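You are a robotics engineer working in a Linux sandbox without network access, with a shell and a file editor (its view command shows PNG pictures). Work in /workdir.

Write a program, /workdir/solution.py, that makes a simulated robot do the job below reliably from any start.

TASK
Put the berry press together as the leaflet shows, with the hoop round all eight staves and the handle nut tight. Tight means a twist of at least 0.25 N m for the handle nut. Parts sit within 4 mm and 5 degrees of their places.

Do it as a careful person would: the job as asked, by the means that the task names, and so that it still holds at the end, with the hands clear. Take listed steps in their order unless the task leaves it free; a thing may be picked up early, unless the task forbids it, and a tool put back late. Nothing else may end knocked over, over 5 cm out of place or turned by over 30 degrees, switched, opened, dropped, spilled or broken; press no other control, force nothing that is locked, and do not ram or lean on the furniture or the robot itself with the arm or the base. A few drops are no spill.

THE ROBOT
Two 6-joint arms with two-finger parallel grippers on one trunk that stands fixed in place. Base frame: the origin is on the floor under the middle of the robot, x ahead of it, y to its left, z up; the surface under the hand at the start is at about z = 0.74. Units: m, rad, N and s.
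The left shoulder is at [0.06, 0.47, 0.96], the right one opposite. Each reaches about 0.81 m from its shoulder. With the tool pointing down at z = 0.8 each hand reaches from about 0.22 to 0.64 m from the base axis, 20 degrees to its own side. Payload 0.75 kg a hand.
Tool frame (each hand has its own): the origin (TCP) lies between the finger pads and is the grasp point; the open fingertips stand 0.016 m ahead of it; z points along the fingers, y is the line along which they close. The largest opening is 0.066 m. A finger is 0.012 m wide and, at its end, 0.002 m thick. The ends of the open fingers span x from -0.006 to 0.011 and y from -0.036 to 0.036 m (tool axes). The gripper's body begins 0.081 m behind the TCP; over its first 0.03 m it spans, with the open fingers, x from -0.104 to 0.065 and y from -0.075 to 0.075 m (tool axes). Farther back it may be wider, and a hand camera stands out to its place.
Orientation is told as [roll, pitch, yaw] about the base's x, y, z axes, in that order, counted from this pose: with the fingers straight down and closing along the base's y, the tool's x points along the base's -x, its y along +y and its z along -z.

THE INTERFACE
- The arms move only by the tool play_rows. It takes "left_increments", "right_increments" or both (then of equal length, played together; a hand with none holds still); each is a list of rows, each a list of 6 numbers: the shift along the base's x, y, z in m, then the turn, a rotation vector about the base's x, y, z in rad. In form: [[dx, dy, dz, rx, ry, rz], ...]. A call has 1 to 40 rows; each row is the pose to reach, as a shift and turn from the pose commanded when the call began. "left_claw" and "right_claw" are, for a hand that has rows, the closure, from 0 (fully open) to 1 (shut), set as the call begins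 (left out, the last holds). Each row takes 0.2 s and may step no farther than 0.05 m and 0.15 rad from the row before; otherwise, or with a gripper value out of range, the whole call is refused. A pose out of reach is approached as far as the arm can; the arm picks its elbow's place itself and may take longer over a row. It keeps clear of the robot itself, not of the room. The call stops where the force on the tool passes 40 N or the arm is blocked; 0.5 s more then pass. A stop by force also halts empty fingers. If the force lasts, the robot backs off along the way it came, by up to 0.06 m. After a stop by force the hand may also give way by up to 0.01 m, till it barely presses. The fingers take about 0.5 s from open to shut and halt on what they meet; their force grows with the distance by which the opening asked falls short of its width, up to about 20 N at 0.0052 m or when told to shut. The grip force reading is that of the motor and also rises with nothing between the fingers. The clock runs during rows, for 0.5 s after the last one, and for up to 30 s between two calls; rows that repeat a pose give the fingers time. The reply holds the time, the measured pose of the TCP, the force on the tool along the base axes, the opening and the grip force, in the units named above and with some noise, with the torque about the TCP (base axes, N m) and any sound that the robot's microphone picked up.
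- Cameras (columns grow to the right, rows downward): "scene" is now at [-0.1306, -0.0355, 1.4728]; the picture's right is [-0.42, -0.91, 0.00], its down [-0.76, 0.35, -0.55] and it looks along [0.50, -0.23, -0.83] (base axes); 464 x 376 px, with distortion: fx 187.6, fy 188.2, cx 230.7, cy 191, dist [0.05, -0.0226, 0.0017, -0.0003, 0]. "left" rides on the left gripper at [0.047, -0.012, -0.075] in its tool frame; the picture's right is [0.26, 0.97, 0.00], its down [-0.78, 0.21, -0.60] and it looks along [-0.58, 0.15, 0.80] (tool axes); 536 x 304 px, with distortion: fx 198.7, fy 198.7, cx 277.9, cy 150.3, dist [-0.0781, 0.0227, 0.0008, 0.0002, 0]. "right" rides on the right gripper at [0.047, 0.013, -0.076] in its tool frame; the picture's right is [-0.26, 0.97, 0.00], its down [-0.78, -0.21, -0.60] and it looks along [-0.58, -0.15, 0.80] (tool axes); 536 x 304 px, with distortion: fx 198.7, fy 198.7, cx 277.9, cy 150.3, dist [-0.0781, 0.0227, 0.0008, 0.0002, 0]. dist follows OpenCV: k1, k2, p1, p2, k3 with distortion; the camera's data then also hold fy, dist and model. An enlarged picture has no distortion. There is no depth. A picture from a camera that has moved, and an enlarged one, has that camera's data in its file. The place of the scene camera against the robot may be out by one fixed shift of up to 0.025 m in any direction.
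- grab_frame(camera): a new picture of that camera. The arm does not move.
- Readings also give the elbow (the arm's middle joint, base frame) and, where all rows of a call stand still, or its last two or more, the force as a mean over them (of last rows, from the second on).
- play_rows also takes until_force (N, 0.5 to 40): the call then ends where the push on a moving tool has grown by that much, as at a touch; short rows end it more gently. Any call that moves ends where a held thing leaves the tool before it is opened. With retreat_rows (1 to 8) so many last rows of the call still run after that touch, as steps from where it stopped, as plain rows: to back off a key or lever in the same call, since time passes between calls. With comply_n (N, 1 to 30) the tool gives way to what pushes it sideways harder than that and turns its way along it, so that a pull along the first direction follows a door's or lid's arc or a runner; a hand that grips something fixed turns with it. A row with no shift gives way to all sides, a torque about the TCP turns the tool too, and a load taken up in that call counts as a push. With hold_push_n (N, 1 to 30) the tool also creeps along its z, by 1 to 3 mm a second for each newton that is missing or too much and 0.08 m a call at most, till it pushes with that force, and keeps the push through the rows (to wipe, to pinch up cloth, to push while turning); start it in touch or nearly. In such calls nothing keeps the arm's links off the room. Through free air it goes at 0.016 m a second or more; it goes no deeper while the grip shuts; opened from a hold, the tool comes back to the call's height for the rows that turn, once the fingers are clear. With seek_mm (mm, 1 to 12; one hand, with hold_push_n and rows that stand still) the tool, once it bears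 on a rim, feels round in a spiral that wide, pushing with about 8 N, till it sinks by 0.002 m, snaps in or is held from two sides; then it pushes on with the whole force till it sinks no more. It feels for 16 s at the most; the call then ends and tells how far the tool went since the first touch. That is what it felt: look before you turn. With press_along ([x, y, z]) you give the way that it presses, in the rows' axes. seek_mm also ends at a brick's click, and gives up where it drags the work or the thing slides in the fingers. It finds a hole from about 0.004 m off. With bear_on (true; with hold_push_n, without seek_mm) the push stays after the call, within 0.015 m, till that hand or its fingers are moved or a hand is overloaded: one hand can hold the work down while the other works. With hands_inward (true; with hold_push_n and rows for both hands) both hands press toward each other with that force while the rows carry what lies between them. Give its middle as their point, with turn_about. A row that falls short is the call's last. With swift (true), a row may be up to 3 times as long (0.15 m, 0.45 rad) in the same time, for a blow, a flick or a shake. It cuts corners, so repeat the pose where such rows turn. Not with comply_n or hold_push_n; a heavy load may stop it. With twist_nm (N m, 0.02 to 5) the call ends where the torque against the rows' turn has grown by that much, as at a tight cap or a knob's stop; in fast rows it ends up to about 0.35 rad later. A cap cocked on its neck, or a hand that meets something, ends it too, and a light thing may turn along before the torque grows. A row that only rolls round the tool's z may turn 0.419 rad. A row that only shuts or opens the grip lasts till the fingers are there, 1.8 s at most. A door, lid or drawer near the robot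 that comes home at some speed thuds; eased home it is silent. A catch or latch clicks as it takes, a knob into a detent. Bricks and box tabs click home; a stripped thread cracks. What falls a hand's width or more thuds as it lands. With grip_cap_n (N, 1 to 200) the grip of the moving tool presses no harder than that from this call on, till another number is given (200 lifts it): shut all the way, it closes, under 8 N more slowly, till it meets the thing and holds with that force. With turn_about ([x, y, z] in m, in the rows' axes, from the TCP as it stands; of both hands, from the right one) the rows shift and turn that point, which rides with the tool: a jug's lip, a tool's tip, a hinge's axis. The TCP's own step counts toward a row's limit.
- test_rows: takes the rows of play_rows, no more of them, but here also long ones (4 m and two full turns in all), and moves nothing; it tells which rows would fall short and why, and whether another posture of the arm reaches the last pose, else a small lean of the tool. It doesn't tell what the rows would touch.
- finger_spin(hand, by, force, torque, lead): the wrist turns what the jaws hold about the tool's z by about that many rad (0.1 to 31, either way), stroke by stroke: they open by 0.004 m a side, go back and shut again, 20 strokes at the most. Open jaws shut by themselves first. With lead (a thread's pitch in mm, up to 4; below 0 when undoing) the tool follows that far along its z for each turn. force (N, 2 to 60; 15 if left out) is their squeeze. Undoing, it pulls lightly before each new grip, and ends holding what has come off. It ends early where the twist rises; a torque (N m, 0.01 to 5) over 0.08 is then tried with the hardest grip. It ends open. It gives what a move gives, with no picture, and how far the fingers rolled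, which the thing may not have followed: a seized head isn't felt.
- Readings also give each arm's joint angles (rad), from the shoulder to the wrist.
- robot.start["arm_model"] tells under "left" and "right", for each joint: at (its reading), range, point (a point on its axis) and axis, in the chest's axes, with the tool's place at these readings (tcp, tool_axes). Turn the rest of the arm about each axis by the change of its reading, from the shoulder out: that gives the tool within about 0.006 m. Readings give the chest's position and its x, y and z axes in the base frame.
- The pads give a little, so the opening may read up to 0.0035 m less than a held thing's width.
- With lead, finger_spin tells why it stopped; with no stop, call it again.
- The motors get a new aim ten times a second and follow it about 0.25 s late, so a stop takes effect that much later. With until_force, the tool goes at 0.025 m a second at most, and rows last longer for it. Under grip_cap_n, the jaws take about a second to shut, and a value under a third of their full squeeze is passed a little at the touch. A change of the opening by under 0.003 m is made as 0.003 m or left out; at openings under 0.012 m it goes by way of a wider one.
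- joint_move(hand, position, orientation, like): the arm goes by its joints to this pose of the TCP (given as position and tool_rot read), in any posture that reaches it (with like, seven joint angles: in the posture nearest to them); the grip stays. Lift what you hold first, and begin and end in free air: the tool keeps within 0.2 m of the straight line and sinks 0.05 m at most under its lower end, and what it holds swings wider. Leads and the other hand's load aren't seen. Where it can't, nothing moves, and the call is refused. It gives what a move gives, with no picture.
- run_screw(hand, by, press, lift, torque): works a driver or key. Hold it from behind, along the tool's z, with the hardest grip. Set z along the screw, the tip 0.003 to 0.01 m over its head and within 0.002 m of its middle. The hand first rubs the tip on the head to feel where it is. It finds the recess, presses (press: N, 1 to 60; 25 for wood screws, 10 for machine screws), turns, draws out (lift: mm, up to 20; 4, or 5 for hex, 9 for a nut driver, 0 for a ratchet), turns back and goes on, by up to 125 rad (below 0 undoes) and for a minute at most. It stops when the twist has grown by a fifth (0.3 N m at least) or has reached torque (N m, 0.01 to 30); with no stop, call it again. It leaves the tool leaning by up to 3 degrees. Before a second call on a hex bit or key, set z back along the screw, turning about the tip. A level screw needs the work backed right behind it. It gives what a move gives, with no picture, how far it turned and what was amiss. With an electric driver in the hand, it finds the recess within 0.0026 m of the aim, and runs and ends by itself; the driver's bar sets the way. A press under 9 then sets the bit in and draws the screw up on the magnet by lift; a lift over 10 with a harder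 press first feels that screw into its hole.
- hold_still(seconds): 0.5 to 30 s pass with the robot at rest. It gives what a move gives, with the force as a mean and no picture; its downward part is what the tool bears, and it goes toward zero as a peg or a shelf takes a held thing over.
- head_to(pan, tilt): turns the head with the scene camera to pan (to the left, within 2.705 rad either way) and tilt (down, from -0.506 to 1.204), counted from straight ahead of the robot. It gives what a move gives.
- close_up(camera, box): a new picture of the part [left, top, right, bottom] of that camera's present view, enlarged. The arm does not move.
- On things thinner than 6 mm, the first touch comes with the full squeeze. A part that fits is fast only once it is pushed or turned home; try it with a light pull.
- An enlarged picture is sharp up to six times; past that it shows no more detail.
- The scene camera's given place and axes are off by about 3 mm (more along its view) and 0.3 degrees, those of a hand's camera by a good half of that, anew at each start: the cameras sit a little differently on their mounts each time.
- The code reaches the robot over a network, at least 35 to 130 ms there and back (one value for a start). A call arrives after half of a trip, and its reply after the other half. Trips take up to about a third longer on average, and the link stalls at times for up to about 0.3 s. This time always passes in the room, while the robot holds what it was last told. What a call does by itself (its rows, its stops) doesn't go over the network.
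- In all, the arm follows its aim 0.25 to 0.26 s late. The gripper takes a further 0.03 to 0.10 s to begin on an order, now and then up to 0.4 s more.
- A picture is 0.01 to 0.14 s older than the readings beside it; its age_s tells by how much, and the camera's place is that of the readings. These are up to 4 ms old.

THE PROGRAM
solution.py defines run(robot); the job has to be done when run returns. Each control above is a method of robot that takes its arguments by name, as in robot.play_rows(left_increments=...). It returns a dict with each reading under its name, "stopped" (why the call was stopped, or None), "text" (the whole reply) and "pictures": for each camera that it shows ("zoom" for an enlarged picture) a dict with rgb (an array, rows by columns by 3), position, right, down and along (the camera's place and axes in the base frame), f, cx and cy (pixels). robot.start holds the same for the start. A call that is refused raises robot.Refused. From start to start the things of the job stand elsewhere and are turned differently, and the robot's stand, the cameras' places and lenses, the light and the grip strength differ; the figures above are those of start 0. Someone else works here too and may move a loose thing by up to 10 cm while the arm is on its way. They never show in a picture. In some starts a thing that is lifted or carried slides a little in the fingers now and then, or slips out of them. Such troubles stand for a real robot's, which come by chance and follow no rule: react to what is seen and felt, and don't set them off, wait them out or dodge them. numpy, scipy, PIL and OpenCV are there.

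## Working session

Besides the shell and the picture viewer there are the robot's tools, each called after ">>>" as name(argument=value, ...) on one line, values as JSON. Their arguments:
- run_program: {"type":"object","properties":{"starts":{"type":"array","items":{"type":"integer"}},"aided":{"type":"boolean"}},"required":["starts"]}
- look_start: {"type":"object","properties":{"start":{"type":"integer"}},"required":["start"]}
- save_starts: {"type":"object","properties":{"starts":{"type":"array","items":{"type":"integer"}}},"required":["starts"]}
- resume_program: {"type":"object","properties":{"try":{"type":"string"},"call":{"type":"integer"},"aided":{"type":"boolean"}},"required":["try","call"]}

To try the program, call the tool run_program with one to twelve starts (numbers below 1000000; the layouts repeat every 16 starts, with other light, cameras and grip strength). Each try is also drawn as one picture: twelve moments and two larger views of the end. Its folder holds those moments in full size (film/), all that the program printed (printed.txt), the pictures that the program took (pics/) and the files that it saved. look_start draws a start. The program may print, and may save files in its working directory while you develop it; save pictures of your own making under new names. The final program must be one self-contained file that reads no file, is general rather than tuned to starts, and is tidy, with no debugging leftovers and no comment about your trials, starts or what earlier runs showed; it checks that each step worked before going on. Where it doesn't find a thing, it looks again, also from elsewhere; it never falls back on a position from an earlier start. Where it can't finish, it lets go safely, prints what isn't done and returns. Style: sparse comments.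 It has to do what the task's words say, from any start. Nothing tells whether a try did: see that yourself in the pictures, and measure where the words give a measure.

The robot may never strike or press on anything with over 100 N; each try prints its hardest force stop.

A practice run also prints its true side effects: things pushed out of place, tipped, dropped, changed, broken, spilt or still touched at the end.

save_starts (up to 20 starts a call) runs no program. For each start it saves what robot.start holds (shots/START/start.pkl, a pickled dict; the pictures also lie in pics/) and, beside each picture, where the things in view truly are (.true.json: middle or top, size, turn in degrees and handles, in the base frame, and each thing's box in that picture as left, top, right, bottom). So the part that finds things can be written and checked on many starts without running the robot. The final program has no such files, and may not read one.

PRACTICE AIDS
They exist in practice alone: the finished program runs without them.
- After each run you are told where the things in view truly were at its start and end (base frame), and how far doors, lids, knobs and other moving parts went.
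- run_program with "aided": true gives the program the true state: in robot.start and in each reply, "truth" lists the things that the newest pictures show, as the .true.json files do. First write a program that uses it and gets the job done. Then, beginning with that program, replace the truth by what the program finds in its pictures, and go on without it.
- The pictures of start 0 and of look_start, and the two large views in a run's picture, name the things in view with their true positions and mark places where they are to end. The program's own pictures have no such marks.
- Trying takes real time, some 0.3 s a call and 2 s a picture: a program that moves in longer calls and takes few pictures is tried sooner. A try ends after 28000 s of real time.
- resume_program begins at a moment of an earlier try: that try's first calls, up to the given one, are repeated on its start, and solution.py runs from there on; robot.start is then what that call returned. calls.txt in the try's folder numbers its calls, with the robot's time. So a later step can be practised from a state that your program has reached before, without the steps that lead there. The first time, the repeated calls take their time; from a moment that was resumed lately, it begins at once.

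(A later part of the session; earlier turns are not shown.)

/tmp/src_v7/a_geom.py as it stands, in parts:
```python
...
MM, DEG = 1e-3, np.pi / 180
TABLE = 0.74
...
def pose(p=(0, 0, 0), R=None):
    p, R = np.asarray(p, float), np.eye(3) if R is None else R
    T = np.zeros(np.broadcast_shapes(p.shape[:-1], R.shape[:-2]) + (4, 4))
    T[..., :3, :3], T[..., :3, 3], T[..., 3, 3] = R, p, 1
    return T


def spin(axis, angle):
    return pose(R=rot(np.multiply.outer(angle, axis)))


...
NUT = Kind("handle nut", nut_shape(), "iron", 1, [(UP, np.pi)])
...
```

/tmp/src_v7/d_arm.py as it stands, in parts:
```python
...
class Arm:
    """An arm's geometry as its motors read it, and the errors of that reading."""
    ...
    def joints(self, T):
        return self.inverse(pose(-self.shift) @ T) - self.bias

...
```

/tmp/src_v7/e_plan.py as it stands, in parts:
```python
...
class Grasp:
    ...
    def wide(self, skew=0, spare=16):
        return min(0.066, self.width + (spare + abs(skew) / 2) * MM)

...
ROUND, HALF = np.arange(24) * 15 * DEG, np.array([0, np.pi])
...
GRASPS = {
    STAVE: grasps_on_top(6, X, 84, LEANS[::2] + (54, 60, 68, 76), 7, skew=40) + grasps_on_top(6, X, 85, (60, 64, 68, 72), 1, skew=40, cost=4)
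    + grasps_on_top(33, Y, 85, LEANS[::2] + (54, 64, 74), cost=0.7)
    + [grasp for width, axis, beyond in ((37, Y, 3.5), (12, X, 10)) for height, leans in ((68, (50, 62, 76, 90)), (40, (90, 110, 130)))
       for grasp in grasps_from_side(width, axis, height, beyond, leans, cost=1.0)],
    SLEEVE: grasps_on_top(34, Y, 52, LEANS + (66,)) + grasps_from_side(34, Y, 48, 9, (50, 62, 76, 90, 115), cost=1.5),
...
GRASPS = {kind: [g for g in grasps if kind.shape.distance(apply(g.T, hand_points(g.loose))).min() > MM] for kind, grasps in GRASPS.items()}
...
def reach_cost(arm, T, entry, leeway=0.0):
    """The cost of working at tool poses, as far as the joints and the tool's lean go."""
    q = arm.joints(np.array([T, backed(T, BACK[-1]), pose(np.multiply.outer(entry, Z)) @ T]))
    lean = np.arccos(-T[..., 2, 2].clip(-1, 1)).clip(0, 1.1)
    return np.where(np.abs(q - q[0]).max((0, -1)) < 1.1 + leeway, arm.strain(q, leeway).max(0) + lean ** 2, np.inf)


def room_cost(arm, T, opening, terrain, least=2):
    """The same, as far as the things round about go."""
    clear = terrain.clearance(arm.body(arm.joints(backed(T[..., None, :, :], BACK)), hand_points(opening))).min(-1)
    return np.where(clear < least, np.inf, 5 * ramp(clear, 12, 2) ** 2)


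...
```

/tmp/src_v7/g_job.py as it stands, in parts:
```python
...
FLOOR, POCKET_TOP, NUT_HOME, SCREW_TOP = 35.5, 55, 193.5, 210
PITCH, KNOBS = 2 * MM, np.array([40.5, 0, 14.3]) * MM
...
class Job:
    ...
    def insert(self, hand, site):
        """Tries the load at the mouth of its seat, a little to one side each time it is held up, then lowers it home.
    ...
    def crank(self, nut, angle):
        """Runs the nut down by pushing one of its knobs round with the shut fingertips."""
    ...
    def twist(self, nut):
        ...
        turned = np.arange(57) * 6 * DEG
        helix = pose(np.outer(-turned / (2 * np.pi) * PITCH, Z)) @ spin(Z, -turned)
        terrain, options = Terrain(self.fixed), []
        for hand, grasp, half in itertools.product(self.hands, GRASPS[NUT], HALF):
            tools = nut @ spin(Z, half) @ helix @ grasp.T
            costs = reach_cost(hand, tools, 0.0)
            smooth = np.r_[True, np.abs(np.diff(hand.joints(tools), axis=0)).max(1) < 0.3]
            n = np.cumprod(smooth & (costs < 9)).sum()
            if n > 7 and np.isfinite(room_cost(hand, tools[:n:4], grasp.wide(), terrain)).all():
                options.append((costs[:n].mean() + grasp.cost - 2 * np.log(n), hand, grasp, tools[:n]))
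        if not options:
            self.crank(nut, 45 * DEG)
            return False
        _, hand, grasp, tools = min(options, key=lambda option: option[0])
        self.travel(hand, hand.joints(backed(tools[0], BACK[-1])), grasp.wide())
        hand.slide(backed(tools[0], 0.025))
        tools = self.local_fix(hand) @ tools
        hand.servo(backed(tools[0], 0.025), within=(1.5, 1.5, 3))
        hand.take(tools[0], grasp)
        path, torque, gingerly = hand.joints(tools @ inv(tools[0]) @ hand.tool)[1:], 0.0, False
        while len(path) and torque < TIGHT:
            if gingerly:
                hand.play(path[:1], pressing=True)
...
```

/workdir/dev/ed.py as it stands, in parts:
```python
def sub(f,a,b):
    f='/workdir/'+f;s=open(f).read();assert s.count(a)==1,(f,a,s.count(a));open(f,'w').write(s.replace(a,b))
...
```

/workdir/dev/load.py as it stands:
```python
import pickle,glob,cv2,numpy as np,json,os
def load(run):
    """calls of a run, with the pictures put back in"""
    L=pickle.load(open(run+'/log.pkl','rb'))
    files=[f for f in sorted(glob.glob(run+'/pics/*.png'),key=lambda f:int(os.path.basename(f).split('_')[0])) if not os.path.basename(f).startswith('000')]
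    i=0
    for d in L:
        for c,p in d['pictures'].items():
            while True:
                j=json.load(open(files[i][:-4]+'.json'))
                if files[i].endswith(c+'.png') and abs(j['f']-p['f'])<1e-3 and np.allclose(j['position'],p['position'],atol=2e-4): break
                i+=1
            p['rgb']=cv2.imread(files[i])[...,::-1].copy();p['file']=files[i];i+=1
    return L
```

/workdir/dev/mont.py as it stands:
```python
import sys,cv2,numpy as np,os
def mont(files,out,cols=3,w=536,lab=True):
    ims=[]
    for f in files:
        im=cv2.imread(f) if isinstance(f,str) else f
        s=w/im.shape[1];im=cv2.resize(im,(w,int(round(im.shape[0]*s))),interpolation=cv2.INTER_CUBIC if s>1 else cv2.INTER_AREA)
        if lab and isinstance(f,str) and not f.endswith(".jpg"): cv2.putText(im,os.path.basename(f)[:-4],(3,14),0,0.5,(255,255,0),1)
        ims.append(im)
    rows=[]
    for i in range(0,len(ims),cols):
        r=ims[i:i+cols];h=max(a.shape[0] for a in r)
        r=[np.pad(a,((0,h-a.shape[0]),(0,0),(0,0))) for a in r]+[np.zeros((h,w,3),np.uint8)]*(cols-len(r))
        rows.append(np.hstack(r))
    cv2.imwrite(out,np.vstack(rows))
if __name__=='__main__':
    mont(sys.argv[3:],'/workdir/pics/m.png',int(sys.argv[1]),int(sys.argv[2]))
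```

```bash
cd /workdir; grep -n "NUT = \|^NUT\|FINGERS =\|^DISC\|^SLEEVE\|^STAVE\|^HEAD\|^RING\|^SPACER\|^HOOP" -A3 src/a_geom.py | cut -c1-200 | head -50; for d in runs/034* runs/036*; do echo $d; sed -n '/CRANK/,$p' $d/log.txt | grep "NUT \[\|t0.3\|tight\| p err.*gap 3[0-9]" | sed 's/.*NUT \[(\[[^]]*\], \([-0-9.]*\).*/yaw\1/; s/.*play \(.\) \([0-9]*\) t0.3.*M \([-0-9.]*\).*gap \([0-9.]*\) *\(STOP\)\?.*/\1\2:\3\5/; s/.*play . 1 p.*M \([-0-9.]*\).*/\1/; s/.*tight/|/' | tr '\n' ' '; echo; done
```

```text
233:STAVE = Kind("stave", stave_shape(), "wood", 8, [(UP, np.pi), (ON_SIDE, 2 * np.pi), (X * np.pi / 2, 2 * np.pi)])
234:SLEEVE = Kind("sleeve", turned_shape(17, 70), "wood", 1, [(UP, 0), (ON_SIDE, np.pi)])
235:DISC = Kind("pressing disc", turned_shape(48, 28, 22, 11.5), "wood", 1, [(UP, 0), (OVER, 0)])
236:SPACER = Kind("spacer", turned_shape(27, 18), "walnut", 2, [(UP, 0)])
237:HEAD = Kind("thrust head", turned_shape(28, 16, 18, 8.5), "red", 1, [(UP, 0), (OVER, 0)])
238:RING = Kind("brass ring", turned_shape(16, 8), "brass", 1, [(UP, 0)])
239:HOOP = Kind("hoop", hoop_shape(), "iron", 1, [(UP, np.pi)])
240:NUT = Kind("handle nut", nut_shape(), "iron", 1, [(UP, np.pi)])
241-PARTS = (STAVE, SLEEVE, DISC, SPACER, HEAD, RING, HOOP, NUT)
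242-RACK = Kind("rack", Shape([box(63, 99.3, 0, 28.7), box(66, 113.4, 0, 4.4)], step=8 * MM), "green", 1, [(UP, np.pi)])
243-PEG = Kind("peg", Shape([drum(13.5, 0, 5.5), drum(6, 4, 12.5)]), "green", 1, [(UP, 0)])
--
246:FINGERS = [Kind("finger", finger_shape(side), "iron") for side in (1, -1)]
runs/034_start48
r12:0.17 r12:0.15 r12:-0.56STOP 0.81 0.94 | True 
runs/034_start49
r12:0.14 r12:-0.56STOP 0.74 0.84 0.81 0.89 | True 
runs/034_start51
r12:0.16 r12:0.35 r12:-0.04STOP 1.06 | True 
runs/034_start53
r12:0.13 r12:-0.60STOP 0.77 0.89 | True 
runs/034_start60
r12:0.13 r7:-0.37STOP 0.75 0.68 | False r12:-0.20STOP 0.56 0.18 0.41 0.63 1.17 | True 
runs/034_start61
r12:0.14 r12:0.14 r7:0.11 | False r12:-0.49STOP 0.61 0.75 0.75 0.67 0.53 0.35 0.39 0.84 0.98 | True 
runs/034_start62
r12:0.14 r12:0.14 r12:0.51 0.65 0.76 0.80 0.67 0.68 0.38 0.55 0.84 0.46 0.96 | True 
runs/036_start66
yaw-164.0 r12:-0.41STOP 0.67 0.53 0.34 0.41 0.73 1.02 | True 
runs/036_start68
yaw151.0 l12:0.21 | False yaw79.0 r12:-0.39STOP 0.63 0.81 0.93 | True 
runs/036_start70

runs/036_start71
yaw105.0 r12:0.13 r12:0.64 0.80 0.79 0.62 0.44 0.37 0.19 0.47 0.79 0.73 1.07 | True 
runs/036_start73
yaw87.0 r12:0.09 r12:-0.43STOP 0.74 0.90 | True 
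runs/036_start74
yaw144.0 r12:0.12 r12:0.61 0.59 0.54 0.19 0.34 0.60 0.74 0.79 0.89 | True 
runs/036_start75
yaw132.0 r12:0.11 r8:0.45 | False yaw20.0 r7:0.24 | False yaw11.0 r10:0.09 | False yaw8.0 l12:-0.04STOP 0.42 |en() |en | = self.twist(nut) |", r); return r 
runs/036_start79
yaw-133.0 r12:0.43 0.54 0.60 0.36 0.44 0.16 0.28 0.56 0.60 0.26 0.37 0.25 0.29 0.79 0.94 | True 
```

```bash
cd /workdir; export OMP_NUM_THREADS=1 OPENBLAS_NUM_THREADS=1; sed -n '/^def nut_shape/,/^$/p' src/a_geom.py; cat > dev/t_twist.py <<'E'
from lib import *
turned = np.arange(57) * 6 * DEG
helix = pose(np.outer(-turned / (2 * np.pi) * PITCH, Z)) @ spin(Z, -turned)
hands=[Arm('left'),Arm('right')]
for y in (0,-.05,-.15):
  for seed in (0,1):
    r=np.random.default_rng(seed)
    for h in hands: h.bias=r.normal(0,[1.1,.45,.55,3,1.5,2.6])*DEG*seed; h.shift=np.array([-.02,0,0])*seed
    out=[]
    for yaw in range(0,180,15):
        nut=pose([.495,y,TABLE+NUT_HOME*MM])@spin(Z,yaw*DEG); opts=[]
        for hand, grasp, half in itertools.product(hands, GRASPS[NUT], HALF):
            tools = nut @ spin(Z, half) @ helix @ grasp.T
            costs = reach_cost(hand, tools, 0.0)
            smooth = np.r_[True, np.abs(np.diff(hand.joints(tools), axis=0)).max(1) < 0.3]
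            n = np.cumprod(smooth & (costs < 9)).sum()
            b=np.arctan2(grasp.T[1,1],grasp.T[0,1])%np.pi/DEG
            u=n*6-(b-40)
            if u>15: opts.append((costs[:n].mean()+grasp.cost-2*np.log(u),hand.name[0],round(b),round(np.degrees(np.arccos(-grasp.T[2,2]))),round(u)))
        out.append('%s%d/%d:%d'%min(opts)[1:] if opts else '-')
    print(y,seed,' '.join(out))
E
cd dev; python3 t_twist.py
```

```text
def nut_shape():
    bar = drum(5, -39.2, 39.2)[:, [2, 0, 1]] + Z * 14.3
    return Shape([drum(17.4, 0, 24), bar, *around(ball(7.9, (39.2, 0, 14.3)), 2)], [(8.4, 24, 1), (8.4, 0, -1)], step=2.5 * MM)

0 0 l90/40:58 l60/40:70 l60/40:88 l60/54:40 r90/46:28 r90/46:40 r90/46:58 r90/46:70 r60/40:82 r60/46:100 l90/46:34 l90/46:46
0 1 l90/46:58 l60/46:70 l60/46:88 - r90/46:22 r90/46:40 r90/46:52 r60/46:70 r60/46:82 r60/54:34 l90/46:28 l90/46:40
-0.05 0 l60/46:52 l60/46:64 l60/54:28 r90/40:22 r90/40:40 r90/40:52 r90/35:64 r90/40:82 r60/35:94 r60/40:112 l90/46:22 l90/46:34
-0.05 1 l60/46:40 l60/46:58 - r90/40:22 r90/40:34 r90/40:52 r90/40:64 r90/40:82 r60/40:94 r60/40:112 l90/46:16 l90/46:28
-0.15 0 r90/0:268 r90/0:286 r90/35:34 r90/24:52 r90/35:64 r90/24:82 r90/18:100 r90/24:112 r90/24:130 r60/24:142 r60/24:154 r90/0:256
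-0.15 1 - r90/35:16 r90/35:34 r90/30:46 r90/24:58 r90/30:76 r90/24:88 r90/30:106 r60/30:118 r60/30:136 r60/54:58 -
```

```bash
cd /workdir; python3 - <<'E'
import sys; sys.path.insert(0,'dev')
from ed import *
sub('src/g_job.py','''            if n > 7 and np.isfinite(room_cost(hand, tools[:n:4], grasp.wide(), terrain)).all():
                options.append((costs[:n].mean() + grasp.cost - 2 * np.log(n), hand, grasp, tools[:n]))
        if not options:
            self.crank(nut, 45 * DEG)
            return False
        _, hand, grasp, tools = min(options, key=lambda option: option[0])
''','''            # The jaws may slide round the hub until they meet the handle's bar.
            sure = (n - 1) * 6 * DEG - (np.arctan2(grasp.T[1, 1], grasp.T[0, 1]) % np.pi - 40 * DEG)
            if sure > 15 * DEG and np.isfinite(room_cost(hand, tools[:n:4], grasp.wide(), terrain)).all():
                cost = costs[:n].mean() + grasp.cost - 2.5 * np.log(sure) + 1.5 * self.doubts.count((hand, grasp))
                options.append((cost, hand, grasp, tools[:n]))
        if not options:
            self.crank(nut, 30 * DEG)
            return False
        _, hand, grasp, tools = min(options, key=lambda option: option[0])
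        self.doubts.append((hand, grasp))
''')
E
grep "PICK\|TROUBLE\|feel left\|lower\|SEARCH\|found\|FREE" runs/036_start75/log.txt | awk '{n=substr($2,2)+0} n>=440 && n<=1070' | cut -c8-150 | awk '/feel left/{printf "f%s ", $4; next} /lower/{printf "L%s ", $0; next} {print ""; printf "%s ", $0}' | sed 's/L *#[0-9]* *lower//g' | cut -c1-420
```

```text
f9.5 f6.7 f15.3 f12.2 f11.2 f10.4 f8.4 f8.2 f5.0 f13.0 f5.2 f6.7 
#663 TROUBLE the stave does not go in 
#663 FREE [('stave', 5.0), (None, 14.0)] f9.0  [ 0.4 -0.9 -3. ] 
#690 SEARCH ['stave'] 
#693   found sleeve [431.3 402.2 756.9] rest 1 score 0.94 
#721 PICK stave left at [405.3 409.2 790. ] rest 0 w 6 tilt 35 skew 0 cost 1.3 to [471.1   0.9 775.5] None real 1563 f-5.7 f4.7  [ 1.7 -1.5  0.3] 
#766 PICK stave left at [460.3  79.2 790. ] rest 0 w 6 tilt 35 skew 0 cost 0.9 to [412.8 -56.8 775.5] None real 1657 f13.5 f12.7 f13.0 f17.1 f0.9 f4.9  [ 2.2 -2.1  0.6] 
#867 PICK stave left at [371.7 188.8 790. ] rest 0 w 33 tilt 24 skew 0 cost 5.1 to [430.  -15.9 775.5] None real 1840 f7.4 f18.6 f0.0 f4.8  [ 1.8 -2.7  0.3] 
#934 PICK stave left at [495.8 451.7 746. ] rest 1 w 33 tilt 16 skew 0 cost 7.2 to [300. -20. 740.] 0 real 1956 f7.4  [ 0.8 -1.2  0.4] 
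#967 PICK stave right at [300.6 -21.4 790. ] rest 0 w 6 tilt 24 skew 0 cost 0.4 to [ 470.4 -115.1  775.5] None real 2015 f-1.7 f4.4  [1.7 1.6 0.2] 
#1008 TROUBLE no stave is to be seen 
#1008 FREE [(None, 49.0), (None, 14.0)] 
#1029   found stave [429.  416.9 746. ] rest 1 score 0.92 
#1029 PICK stave left at [429.  416.9 746. ] rest 1 w 33 tilt 44 skew 0 cost 8.2 to [300. -20. 740.] 0 real 2110 f7.6  [1.9 0.2 0.4] 
#1058 PICK stave right at [301.7 -19.9 790. ] rest 0 w 6 tilt 14 skew 0 cost 2.3 to [429.5 -97.9 775.5] None real 2174 
```

```bash
cd /workdir; grep -v "     play" runs/036_start75/log.txt | awk '{n=substr($2,2)+0} n>=60 && n<=700' | grep "PICK\|found\|placed\|SEARCH\|BASE" | cut -c8-150 | tail -32; grep -v "     play" runs/036_start75/log.txt | awk '{n=substr($2,2)+0} n>=400 && n<=665' | grep "load\|press \|feel" | cut -c8-120 | tail -42
```

```text
#82 SEARCH ['stave']
#86   found sleeve [430.9 402.3 756.9] rest 1 score 0.92
#114 BASE [470.8 -57.1 740. ] -0.36640340115329506 true shift [-23.6  -7.    0. ]
#114 PICK sleeve left at [303.  200.6 775. ] rest 0 w 34 tilt 46 skew 0 cost 2.5 to [470.8 -57.1 775.5] None real 293
#253   placed sleeve truth [-0.6 -1.1 -0.5]
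#253 PICK stave right at [294.6 -81.5 790. ] rest 0 w 6 tilt 46 skew 0 cost 1.6 to [528.8 -57.5 775.5] None real 577
#294   placed stave truth [-0.  -0.5 -0.5]
#294 PICK stave left at [402.3 255.6 790. ] rest 0 w 6 tilt 35 skew 0 cost 1.2 to [512.  -16.4 775.5] None real 654
#353   placed stave truth [ 0.1 -0.9 -0.5]
#353 PICK stave right at [314.8  -9.5 790. ] rest 0 w 6 tilt 35 skew 0 cost 1.0 to [511.5 -98.4 775.5] None real 772
#411   placed stave truth [-0.4 -0.8 -0.5]
#411 PICK stave left at [473.6  83.4 790. ] rest 0 w 6 tilt 35 skew 0 cost 1.1 to [471.1   0.9 775.5] None real 884
#690 SEARCH ['stave']
#693   found sleeve [431.3 402.2 756.9] rest 1 score 0.94
#474   press sup 0.88 seen 450 [-0.3  0.2 -0.7] [ 0.1  0.2 -0.2]
#476   load sup 0.76 seen 18 [-0.2  0.9 -0.3] [-0.3 -0.3 -0.5] truth [ 7.5 -1.3 -5. ]
#488   feel left 15.3 [ 2.2 -2.6 15.1]
#492   press sup 0.87 seen 479 [-0.3  0.  -0.4] [ 0.   0.2 -0.2]
#494   load sup 0.77 seen 18 [ 0.2 -0.1 -0.1] [ 0.2 -0.1 -0.2] truth [ 7.7 -1.8 -4.6]
#502   feel left 12.2 [-0.   0.  12.2]
#506   press sup 0.89 seen 489 [-0.4 -0.  -0.6] [-0.   0.3 -0.2]
#508   load sup 0.74 seen 16 [ 0.2 -0.  -0.1] [ 0.1 -0.1 -0.2] truth [ 7.9 -2.3 -5.4]
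#519   feel left 11.2 [-0.2  1.3 11.4]
#523   press sup 0.87 seen 469 [-0.4  0.2 -0.6] [ 0.1  0.1 -0.2]
#525   load sup 0.80 seen 57 [-0.3  0.  -0.1] [ 0.  -0.1 -0. ] truth [ 7.5 -1.6 -5.1]
#538   feel left 10.4 [ 2.   2.7 10.3]
#542   press sup 0.89 seen 451 [-0.4  0.1 -0.8] [ 0.   0.1 -0.3]
#544   load sup 0.72 seen 19 [-11.3  -1.3 -12.2] [  0.5 -10.1   0. ] truth [ 1.1 -1.  -0.2]
#547   press sup 0.89 seen 360 [-0.6 -0.  -0.5] [-0.1  0.3 -0.2]
#549   load sup 0.72 seen 12 [ 5.2  0.6 16. ] [-0.2  9.3 -0.1] truth [  7.5  -1.2 -10. ]
#552   press sup 0.86 seen 436 [-0.9  0.2 -0.8] [ 0.   0.2 -0.2]
#554   load sup 0.78 seen 16 [ 6.3  0.8 -1.8] [-0.2  2.5 -0.1] truth [ 7.3 -2.6 -7.2]
#567   feel left 8.4 [-0.7  1.6  8.5]
#571   press sup 0.89 seen 522 [-0.3 -0.1 -0.8] [ 0.   0.2 -0.2]
#573   load sup 0.80 seen 19 [-11.2  -1.3 -12.1] [ 0.5 -9.9  0.2] truth [ 1.2 -1.6 -2.4]
#576   press sup 0.86 seen 375 [-0.6  0.3 -0.2] [-0.   0.2 -0.3]
#578   load sup 0.72 seen 9 [14.7  1.8  8.7] [-0.8 11.7 -0.3] truth [ 9.1 -2.1 -1.7]
#581   press sup 0.89 seen 452 [-0.5  0.2 -0.2] [ 0.   0.1 -0.2]
#583   load sup 0.76 seen 23 [-6.1 -0.4  2.2] [ 0.3 -4.2 -0. ] truth [ 7.7 -2.2 -7.7]
#586   press sup 0.90 seen 511 [-0.6  0.3 -0.5] [ 0.   0.2 -0.3]
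#588   load sup 0.69 seen 17 [ 0.1 -0.  -0. ] [ 0.1 -0.   0.1] truth [ 7.3 -1.8 -7.3]
#593   feel left 8.2 [-2.3  2.5  8.3]
#597   press sup 0.88 seen 460 [-0.5  0.4 -0.8] [ 0.1  0.1 -0.1]
#599   load sup 0.71 seen 16 [0.1 0.3 0. ] [-0.1 -0.1 -0.1] truth [ 8.6 -2.2 -7.2]
#610   feel left 5.0 [ 0.7 -0.3  5. ]
#614   press sup 0.91 seen 499 [-0.6  0.2 -0.7] [ 0.1  0.2 -0.2]
#616   load sup 0.76 seen 15 [-0.2  0.3 -0.1] [-0.1 -0.2 -0.2] truth [ 8.2 -2.  -7.6]
#622   feel left 13.0 [-0.6 -3.9 12.9]
#626   press sup 0.87 seen 467 [-0.2  0.4 -0.9] [ 0.1  0.1 -0.2]
#628   load sup 0.71 seen 16 [ 0.  -0.3 -0. ] [0.1 0.  0.1] truth [ 9.  -2.1 -7.9]
#638   feel left 5.2 [ 0.8 -0.3  5.2]
#642   press sup 0.87 seen 447 [-0.3 -0.1 -0.9] [ 0.1  0.2 -0.3]
#644   load sup 0.75 seen 15 [-12.2  -1.  -13.1] [  0.3 -10.5   0. ] truth [ 0.9 -1.6 -3.2]
#647   press sup 0.88 seen 356 [-0.4  0.2 -0.5] [ 0.   0.3 -0.1]
#649   load sup 0.63 seen 9 [ 0.1 -0.4 -0.1] [ 0.2 -0.   0. ] truth [ 2.1 -1.1 -2.1]
#662   feel left 6.7 [ 0.2 -0.5  6.7]
```

```bash
cd /workdir; grep -v "     play" runs/036_start75/log.txt | awk '{n=substr($2,2)+0} n>=411 && n<=476' | cut -c8-130; ls runs/036_start75/v04[2-7]*load*; cd runs/036_start75; python3 ../../dev/mont.py 3 560 $(ls v04[2-4]*load*.jpg | head -6)
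```

```text
#411   press sup 0.85 seen 430 [-1.  -1.   0.7] [-0.3  0.   0.2]
#411   SITS stave True sup 0.88 seen 133 [-0.4  0.   0.3] [0.2 0.4 0.5]
#411   placed stave truth [-0.4 -0.8 -0.5]
#411 PICK stave left at [473.6  83.4 790. ] rest 0 w 6 tilt 35 skew 0 cost 1.1 to [471.1   0.9 775.5] None real 884
#417      creep [-0.6 -0.9  0.5]
#417   refit stave [472.8  82.6 790. ] score 0.93 shown 0.98 [-0.7 -0.7] rise -0.1 yaw -1.5
#422   refit stave [473.   82.8 790. ] score 0.85 shown 0.87 [0.1 0.1] rise -0.9 yaw 0.3
#434   load sup 0.83 seen 45 [ 0.1  0.5 -0.4] [ 0.  -0.   0.2] truth [-1.1 -0.5 -0.9]
#437   press sup 0.85 seen 382 [-0.7  0.2 -0.5] [-0.   0.2 -0.2]
#438   press(scene) sup 0.87 seen 500 [-0.3  0.1  0.6] [-0.3 -0.   0.3]
#439   load sup 0.81 seen 56 [7.5 1.6 4.6] [-0.7  5.4 -0.4] truth [ 3.4 -0.6 -0.6]
#442   press sup 0.86 seen 448 [-0.3  0.2 -0.6] [ 0.   0.1 -0.2]
#443   press(scene) sup 0.87 seen 542 [-0.1  0.1  0.4] [-0.3 -0.   0.3]
#444   load sup 0.78 seen 16 [0.6 1.  5.7] [-0.3  1.8 -0.2] truth [ 6.  -0.9 -5.1]
#451   feel left 9.5 [ 0.6 -1.7  9.5]
#455   press sup 0.88 seen 452 [-0.2  0.1 -0.6] [ 0.   0.2 -0.2]
#456   press(scene) sup 0.87 seen 565 [-0.1  0.1  0.4] [-0.2 -0.   0.3]
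#457   load sup 0.78 seen 18 [ 0.2 -0.  -0. ] [ 0.1 -0.1 -0.2] truth [ 6.7 -1.5 -5.6]
#470   feel left 6.7 [1.2 0.7 6.7]
#474   press sup 0.88 seen 450 [-0.3  0.2 -0.7] [ 0.1  0.2 -0.2]
#475   press(scene) sup 0.87 seen 564 [-0.1  0.1  0.4] [-0.2 -0.   0.3]
#476   load sup 0.76 seen 18 [-0.2  0.9 -0.3] [-0.3 -0.3 -0.5] truth [ 7.5 -1.3 -5. ]
runs/036_start75/v0434_load.jpg
runs/036_start75/v0439_load.jpg
runs/036_start75/v0439_loadscene.jpg
runs/036_start75/v0444_load.jpg
runs/036_start75/v0444_loadscene.jpg
runs/036_start75/v0457_load.jpg
runs/036_start75/v0457_loadscene.jpg
runs/036_start75/v0476_load.jpg
runs/036_start75/v0476_loadscene.jpg
```

View /workdir/pics/m.png

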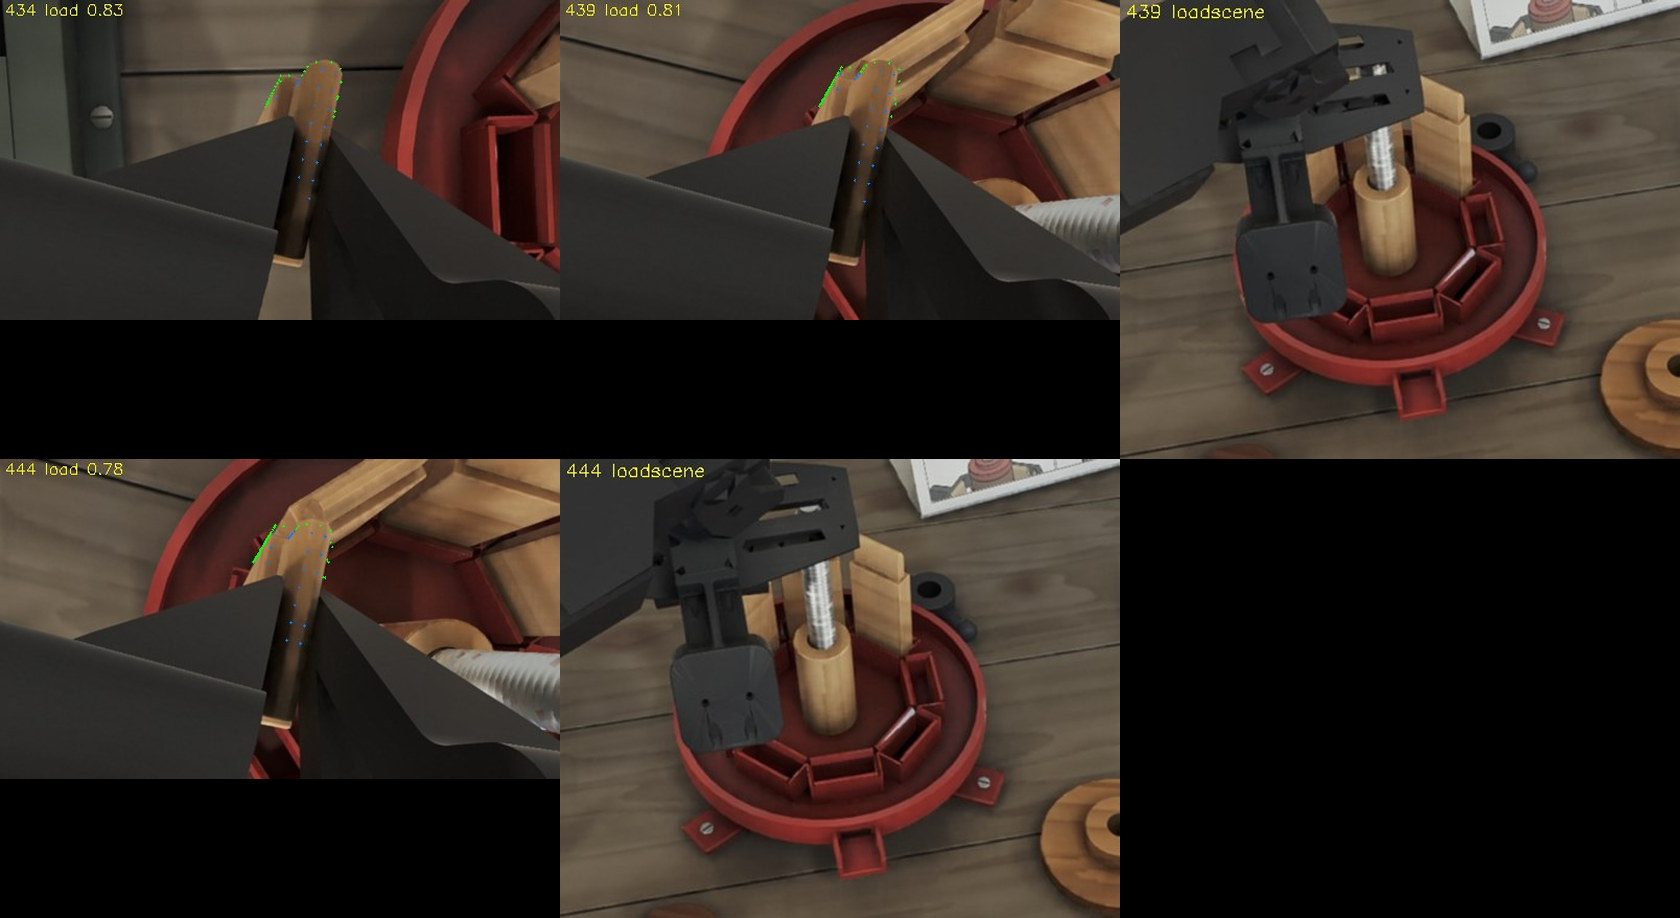

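```bash
cd /workdir; ls dev/; cat dev/lib.py; grep -v "     play" runs/036_start68/log.txt | awk '{n=substr($2,2)+0} n>=560 && n<=795' | grep "PICK\|load\|feel" | cut -c8-120 | tail -28
```

```text
an1.py
an10.py
an2.py
an3.py
an4.py
an5.py
an6.py
an7.py
an8.py
an9.py
basefit.py
basefit2.py
build.sh
bundle.pkl
col.pkl
col.py
col2.py
deckrows.pkl
dims.py
dims2.py
e1.py
e2.py
e3.py
e4.py
e5.py
ed.py
fing.py
geo_base.py
geo_base2.py
hx.py
lg.sh
lib.py
load.py
m1.py
m10.py
m2.py
m3.py
m4.py
m5.py
m6.py
m7.py
m8.py
m9.py
mkworld.py
mont.py
shapefit.py
sum.sh
t1.py
t2.py
t3.py
t4.py
t5.py
t_cal.py
t_cover.py
t_cover2.py
t_flip.py
t_flip2.py
t_hooperr.py
t_hooperr2.py
t_map.py
t_plan.py
t_plan2.py
t_pock.py
t_r36.py
t_r38.py
t_slack.py
t_survey.py
t_survey2.py
t_twist.py
true0.pkl
true1.pkl
true10.pkl
true11.pkl
true12.pkl
true13.pkl
true14.pkl
true15.pkl
true2.pkl
true3.pkl
true4.pkl
true5.pkl
true6.pkl
true7.pkl
true8.pkl
true9.pkl
world0.pkl
world1.pkl
world10.pkl
world11.pkl
world12.pkl
world13.pkl
world14.pkl
world15.pkl
world2.pkl
world3.pkl
world4.pkl
world5.pkl
world6.pkl
world7.pkl
world8.pkl
world9.pkl
x1.py
xlib.py
zdev.py
import sys,glob,pickle,time;sys.path[:0]=['/workdir/dev']
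for _f in sorted(glob.glob('/workdir/src/[a-y]_*.py')): exec(compile(open(_f).read(),_f,'exec'),globals())
from load import load
from mont import mont
np.set_printoptions(precision=2,suppress=True,linewidth=200)
KN={'basket stave':STAVE,'screw sleeve':SLEEVE,'oak pressing disc':DISC,'spacer block':SPACER,'thrust head':HEAD,'brass ring':RING,'iron hoop':HOOP,'handle nut':NUT}
def runs(): return [glob.glob('/workdir/runs/00[56]_start%d'%s)[0] for s in range(16)]
def campose(p): return pose(p['position'],np.array([p['right'],p['down'],p['along']]).T)
def mkview(p,T=None,**k): return View(p['rgb'],campose(p) if T is None else T,p['f'],(p['cx'],p['cy']),**k)
def draw(view,things,k=2,crop=None,others=(),text=None):
    im=cv2.resize((np.clip((view.rgb-6)*130/np.exp(view.tint[0])*.9,0,255)).astype(np.uint8)[...,::-1],None,fx=k,fy=k,interpolation=cv2.INTER_CUBIC);A=[]
    for t in things:
        P,o,ol,_=t.kind.shape.edges(apply(inv(t.T),view.eye)[0]);P=apply(t.T,P);v=view.unhidden(P,[x for x in things if x is not t]+list(others)+view.blockers)
        U=(view.project(P[v])+.5)*k-.5;A.append(U)
        for u,l in zip(U,ol[v]): cv2.circle(im,tuple(int(a) for a in np.round(u*16)),14,(0,255,0) if l else (255,120,0),-1,shift=4)
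        if text and len(U): cv2.putText(im,text(t),tuple(int(a) for a in U.mean(0)),0,.5,(255,255,255),1)
    if crop:
        U=np.vstack(A)
        if len(U):
            c=((U.min(0)+U.max(0))/2).astype(int);h=int(np.ptp(U,axis=0).max()/2+crop);im=np.pad(im,((h,h),(h,h),(0,0)));im=im[c[1]:c[1]+2*h,c[0]:c[0]+2*h]
    return im
def sceneview(s):
    L=load(runs()[s]);P=[d['pictures']['zoom'] for d in L[4:17]];rgb,f,c=mosaic(P);v=View(rgb,campose(P[0]),f,c);B=find_base(v)
    B0=pose([B[0,3],B[1,3],TABLE],rot(Z*heading(B)));v.T=B0@inv(B)@v.T;return v,B0,L
def top(v,c,half,z,res=.4):
    g=np.stack(np.meshgrid(np.arange(-half,half,res),np.arange(-half,half,res)),-1)*MM;P=np.dstack([c[0]-g[...,1],c[1]-g[...,0],np.full(g.shape[:2],z)])
    return np.clip(cv2.remap(v.rgb,v.project(P).astype(np.float32),None,cv2.INTER_CUBIC)*150/np.exp(v.tint[0]),0,255).astype(np.uint8)[...,::-1].copy()
import json
KK={k.name:k for k in PARTS+(RACK,PEG,BASE,SCREW)}
def runviews(run):
    "call -> (View, record) for the hand views of a run"
    d='/workdir/runs/'+run;J=[(json.load(open(f)),f[:-4]+'png') for f in sorted(glob.glob(d+'/pics/*_zoom.json'),key=lambda f:int(f.split('/')[-1].split('_')[0]))];out={};k=0
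    for v in pickle.load(open(d+'/views.pkl','rb')):
        while abs(J[k][0]['f']-v['f'])+abs(J[k][0]['cx']-v['centre'][0])+abs(J[k][0]['cy']-v['centre'][1])>.3: k+=1
        v['file']=J[k][1];k+=1;out[v['call']]=v
    return out
def viewof(v):
    fingers=[Thing(kind,v['tool']@pose(Y*side*v['gap']/2)) for kind,side in zip(FINGERS,(1,-1))]
    return View(cv2.imread(v['file'])[...,::-1],v['T'],v['f'],v['centre'],fingers,v['tint'])
def thingsof(v): return [Thing(KK[n],T,r) for n,T,r in v['things']]
def plot(panels,file='/workdir/pics/m.png',W=1300,H=140):
    "panels: lists of series, each scaled on its own"
    im=np.full((H*len(panels),W,3),255,np.uint8)
    for i,p in enumerate(panels):
        for n,(s,c) in enumerate(zip(p,[(255,0,0),(0,0,255),(0,150,0),(0,0,0)])):
            s=np.asarray(s,float);u=np.c_[np.linspace(5,W-5,len(s)),H*i+H-8-(s-s.min())/(np.ptp(s)+1e-12)*(H-24)].astype(np.int32)
            cv2.polylines(im,[u],False,c,1,cv2.LINE_AA);cv2.putText(im,'%.2f..%.2f'%(s.min(),s.max()),(5+170*n,H*i+12),0,.45,c,1)
    cv2.imwrite(file,im)
def loadck(path):
    "a Job from a dev checkpoint"
    N={k.name:k for k in PARTS+(RACK,PEG,BASE,SCREW,ELBOW_ROOM)};N.update({"g%s%d"%(k.name,i):g for k,gs in GRASPS.items() for i,g in enumerate(gs)})
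    class Un(pickle.Unpickler):
        def persistent_load(s,k):
            if k=='robot': return None
            if k.startswith('img'): return np.zeros((*map(int,k[3:].split(',')),3),np.uint8)
            return globals()[k[3:]] if k.startswith('cls') else N.get(k)
    return Un(open('/workdir/runs/'+path,'rb')).load()[0]
#621   load sup 0.71 seen 168 [-1.1 -0.3  1. ] [ 0.1 -0.5 -0.2] truth [-4.3  0.2  4.1]
#625   feel left -0.8 [-1.5 -0.  -0.8]
#629   feel left 8.5 [-0.2  0.7  8.6]
#635   load sup 0.70 seen 166 [-1.1  0.2  0.2] [-0.3 -0.4 -0.1] truth [-3.7  0.3  4.4]
#644   feel left 17.0 [ 1.1 -1.6 16.9]
#650   load sup 0.74 seen 175 [ 0.2  0.1 -0.4] [-0.1  0.1 -0.1] truth [-3.2  0.4  4.2]
#659   feel left 0.8 [-0.7 -0.7  0.7]
#663   feel left 9.4 [ 1.2 -0.2  9.5]
#669   load sup 0.71 seen 177 [ 1.2 -0.9 -0.5] [ 0.2  0.4 -0.4] truth [-4.  -0.1  3.5]
#673   feel left -1.8 [-1.3 -0.  -1.9]
#677   feel left 9.8 [-0.5 -0.1  9.9]
#683   load sup 0.73 seen 169 [ 1.1  0.8 -1.4] [-0.3  0.7  0.2] truth [-3.9 -0.1  4.5]
#693   feel left 0.2 [ 0.1 -1.8  0.2]
#697   feel left 9.2 [-0.6  2.   9. ]
#703   load sup 0.74 seen 172 [-0.9 -0.   0.6] [-0.  -0.4 -0.1] truth [-3.3  0.5  4.4]
#712   feel left 17.3 [ 0.4 -0.9 17.2]
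#718   load sup 0.72 seen 176 [-0.2 -0.3 -0.1] [ 0.  -0.  -0.1] truth [-3.6 -0.   3.6]
#726   feel left 10.8 [-1.2 -2.1 10.7]
#732   load sup 0.70 seen 173 [-0.6 -0.3  0.3] [ 0.1 -0.3 -0.1] truth [-3.9  0.3  4. ]
#741   feel left 17.6 [ 0.3 -2.2 17.5]
#747   load sup 0.71 seen 164 [-0.8  0.1  0.6] [ 0.1 -0.5  0. ] truth [-3.6  0.3  4.2]
#756   feel left 17.7 [ 1.  -0.8 17.7]
#762   load sup 0.70 seen 169 [ 0.   0.3 -0.1] [-0.1 -0.1  0.1] truth [-3.5 -0.1  3.9]
#766   feel left -0.2 [-0.5  0.1 -0.2]
#770   feel left 9.1 [-0.8  0.4  9.1]
#776   load sup 0.74 seen 171 [ 0.2  0.1 -0.3] [-0.1  0.1  0. ] truth [-3.4  0.1  4.4]
#787   feel left 1.4 [-0.8 -0.3  1.4]
#791   feel left 9.5 [ 0.8 -0.7  9.5]
```

```bash
cd /workdir; grep -v "     play" runs/036_start68/log.txt | awk '{n=substr($2,2)+0} n>=560 && n<=636' | grep "PICK\|load\|feel\|refit\|lower" | cut -c8-140 | tail -18; cd runs/036_start68; ls v06[0-2]*load*; python3 ../../dev/mont.py 3 560 $(ls v06[0-2]*load*.jpg | tail -6)
```

```text
#564   refit stave [675.3  57.2 790. ] score 1.00 shown 0.58 [-0.5  0.4] rise 0.9 yaw 0.9
#576   load sup 0.75 seen 79 [-0.8 -0.8 -0.2] [ 0.1 -0.  -0.3] truth [ 0.1 -3.7  1.3]
#579   load sup 0.91 seen 53 [ 0.3 -0.4 -0.6] [ 0.   0.2 -0.2] truth [-1.8  1.6 -0. ]
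#585   feel left 7.2 [-0.  -0.3  7.2]
#585   lower [-0.  -0.3  0.2]
#587 PICK stave left at [319.8  39.9 790. ] rest 0 w 6 tilt 35 skew 0 cost 2.0 to [458.4 -23.1 775.5] None real 1355
#591   refit stave [319.1  40.5 790. ] score 0.83 shown 0.80 [-0.7  0.6] rise 2.5 yaw 0.1
#595   refit stave [317.8  40.9 790. ] score 0.79 shown 0.76 [-1.3  0.4] rise 2.6 yaw 0.3
#602   load sup 0.77 seen 139 [-0.2 -1.4 -0.5] [-0.1  0.2 -0.5] truth [-6.6  3.6  2.7]
#607   load sup 0.77 seen 188 [-4.8 -0.1  1.9] [ 0.1 -1.3  0.3] truth [-4.2 -0.1  4.2]
#611   feel left -1.6 [-2.3 -0.9 -1.6]
#615   feel left 8.7 [-0.5  0.3  8.7]
#615   lower [-0.5  0.3  4.7]
#621   load sup 0.71 seen 168 [-1.1 -0.3  1. ] [ 0.1 -0.5 -0.2] truth [-4.3  0.2  4.1]
#625   feel left -0.8 [-1.5 -0.  -0.8]
#629   feel left 8.5 [-0.2  0.7  8.6]
#629   lower [-0.2  0.7  4.6]
#635   load sup 0.70 seen 166 [-1.1  0.2  0.2] [-0.3 -0.4 -0.1] truth [-3.7  0.3  4.4]
v0602_load.jpg
v0607_load.jpg
v0607_loadscene.jpg
v0621_load.jpg
v0621_loadscene.jpg
```

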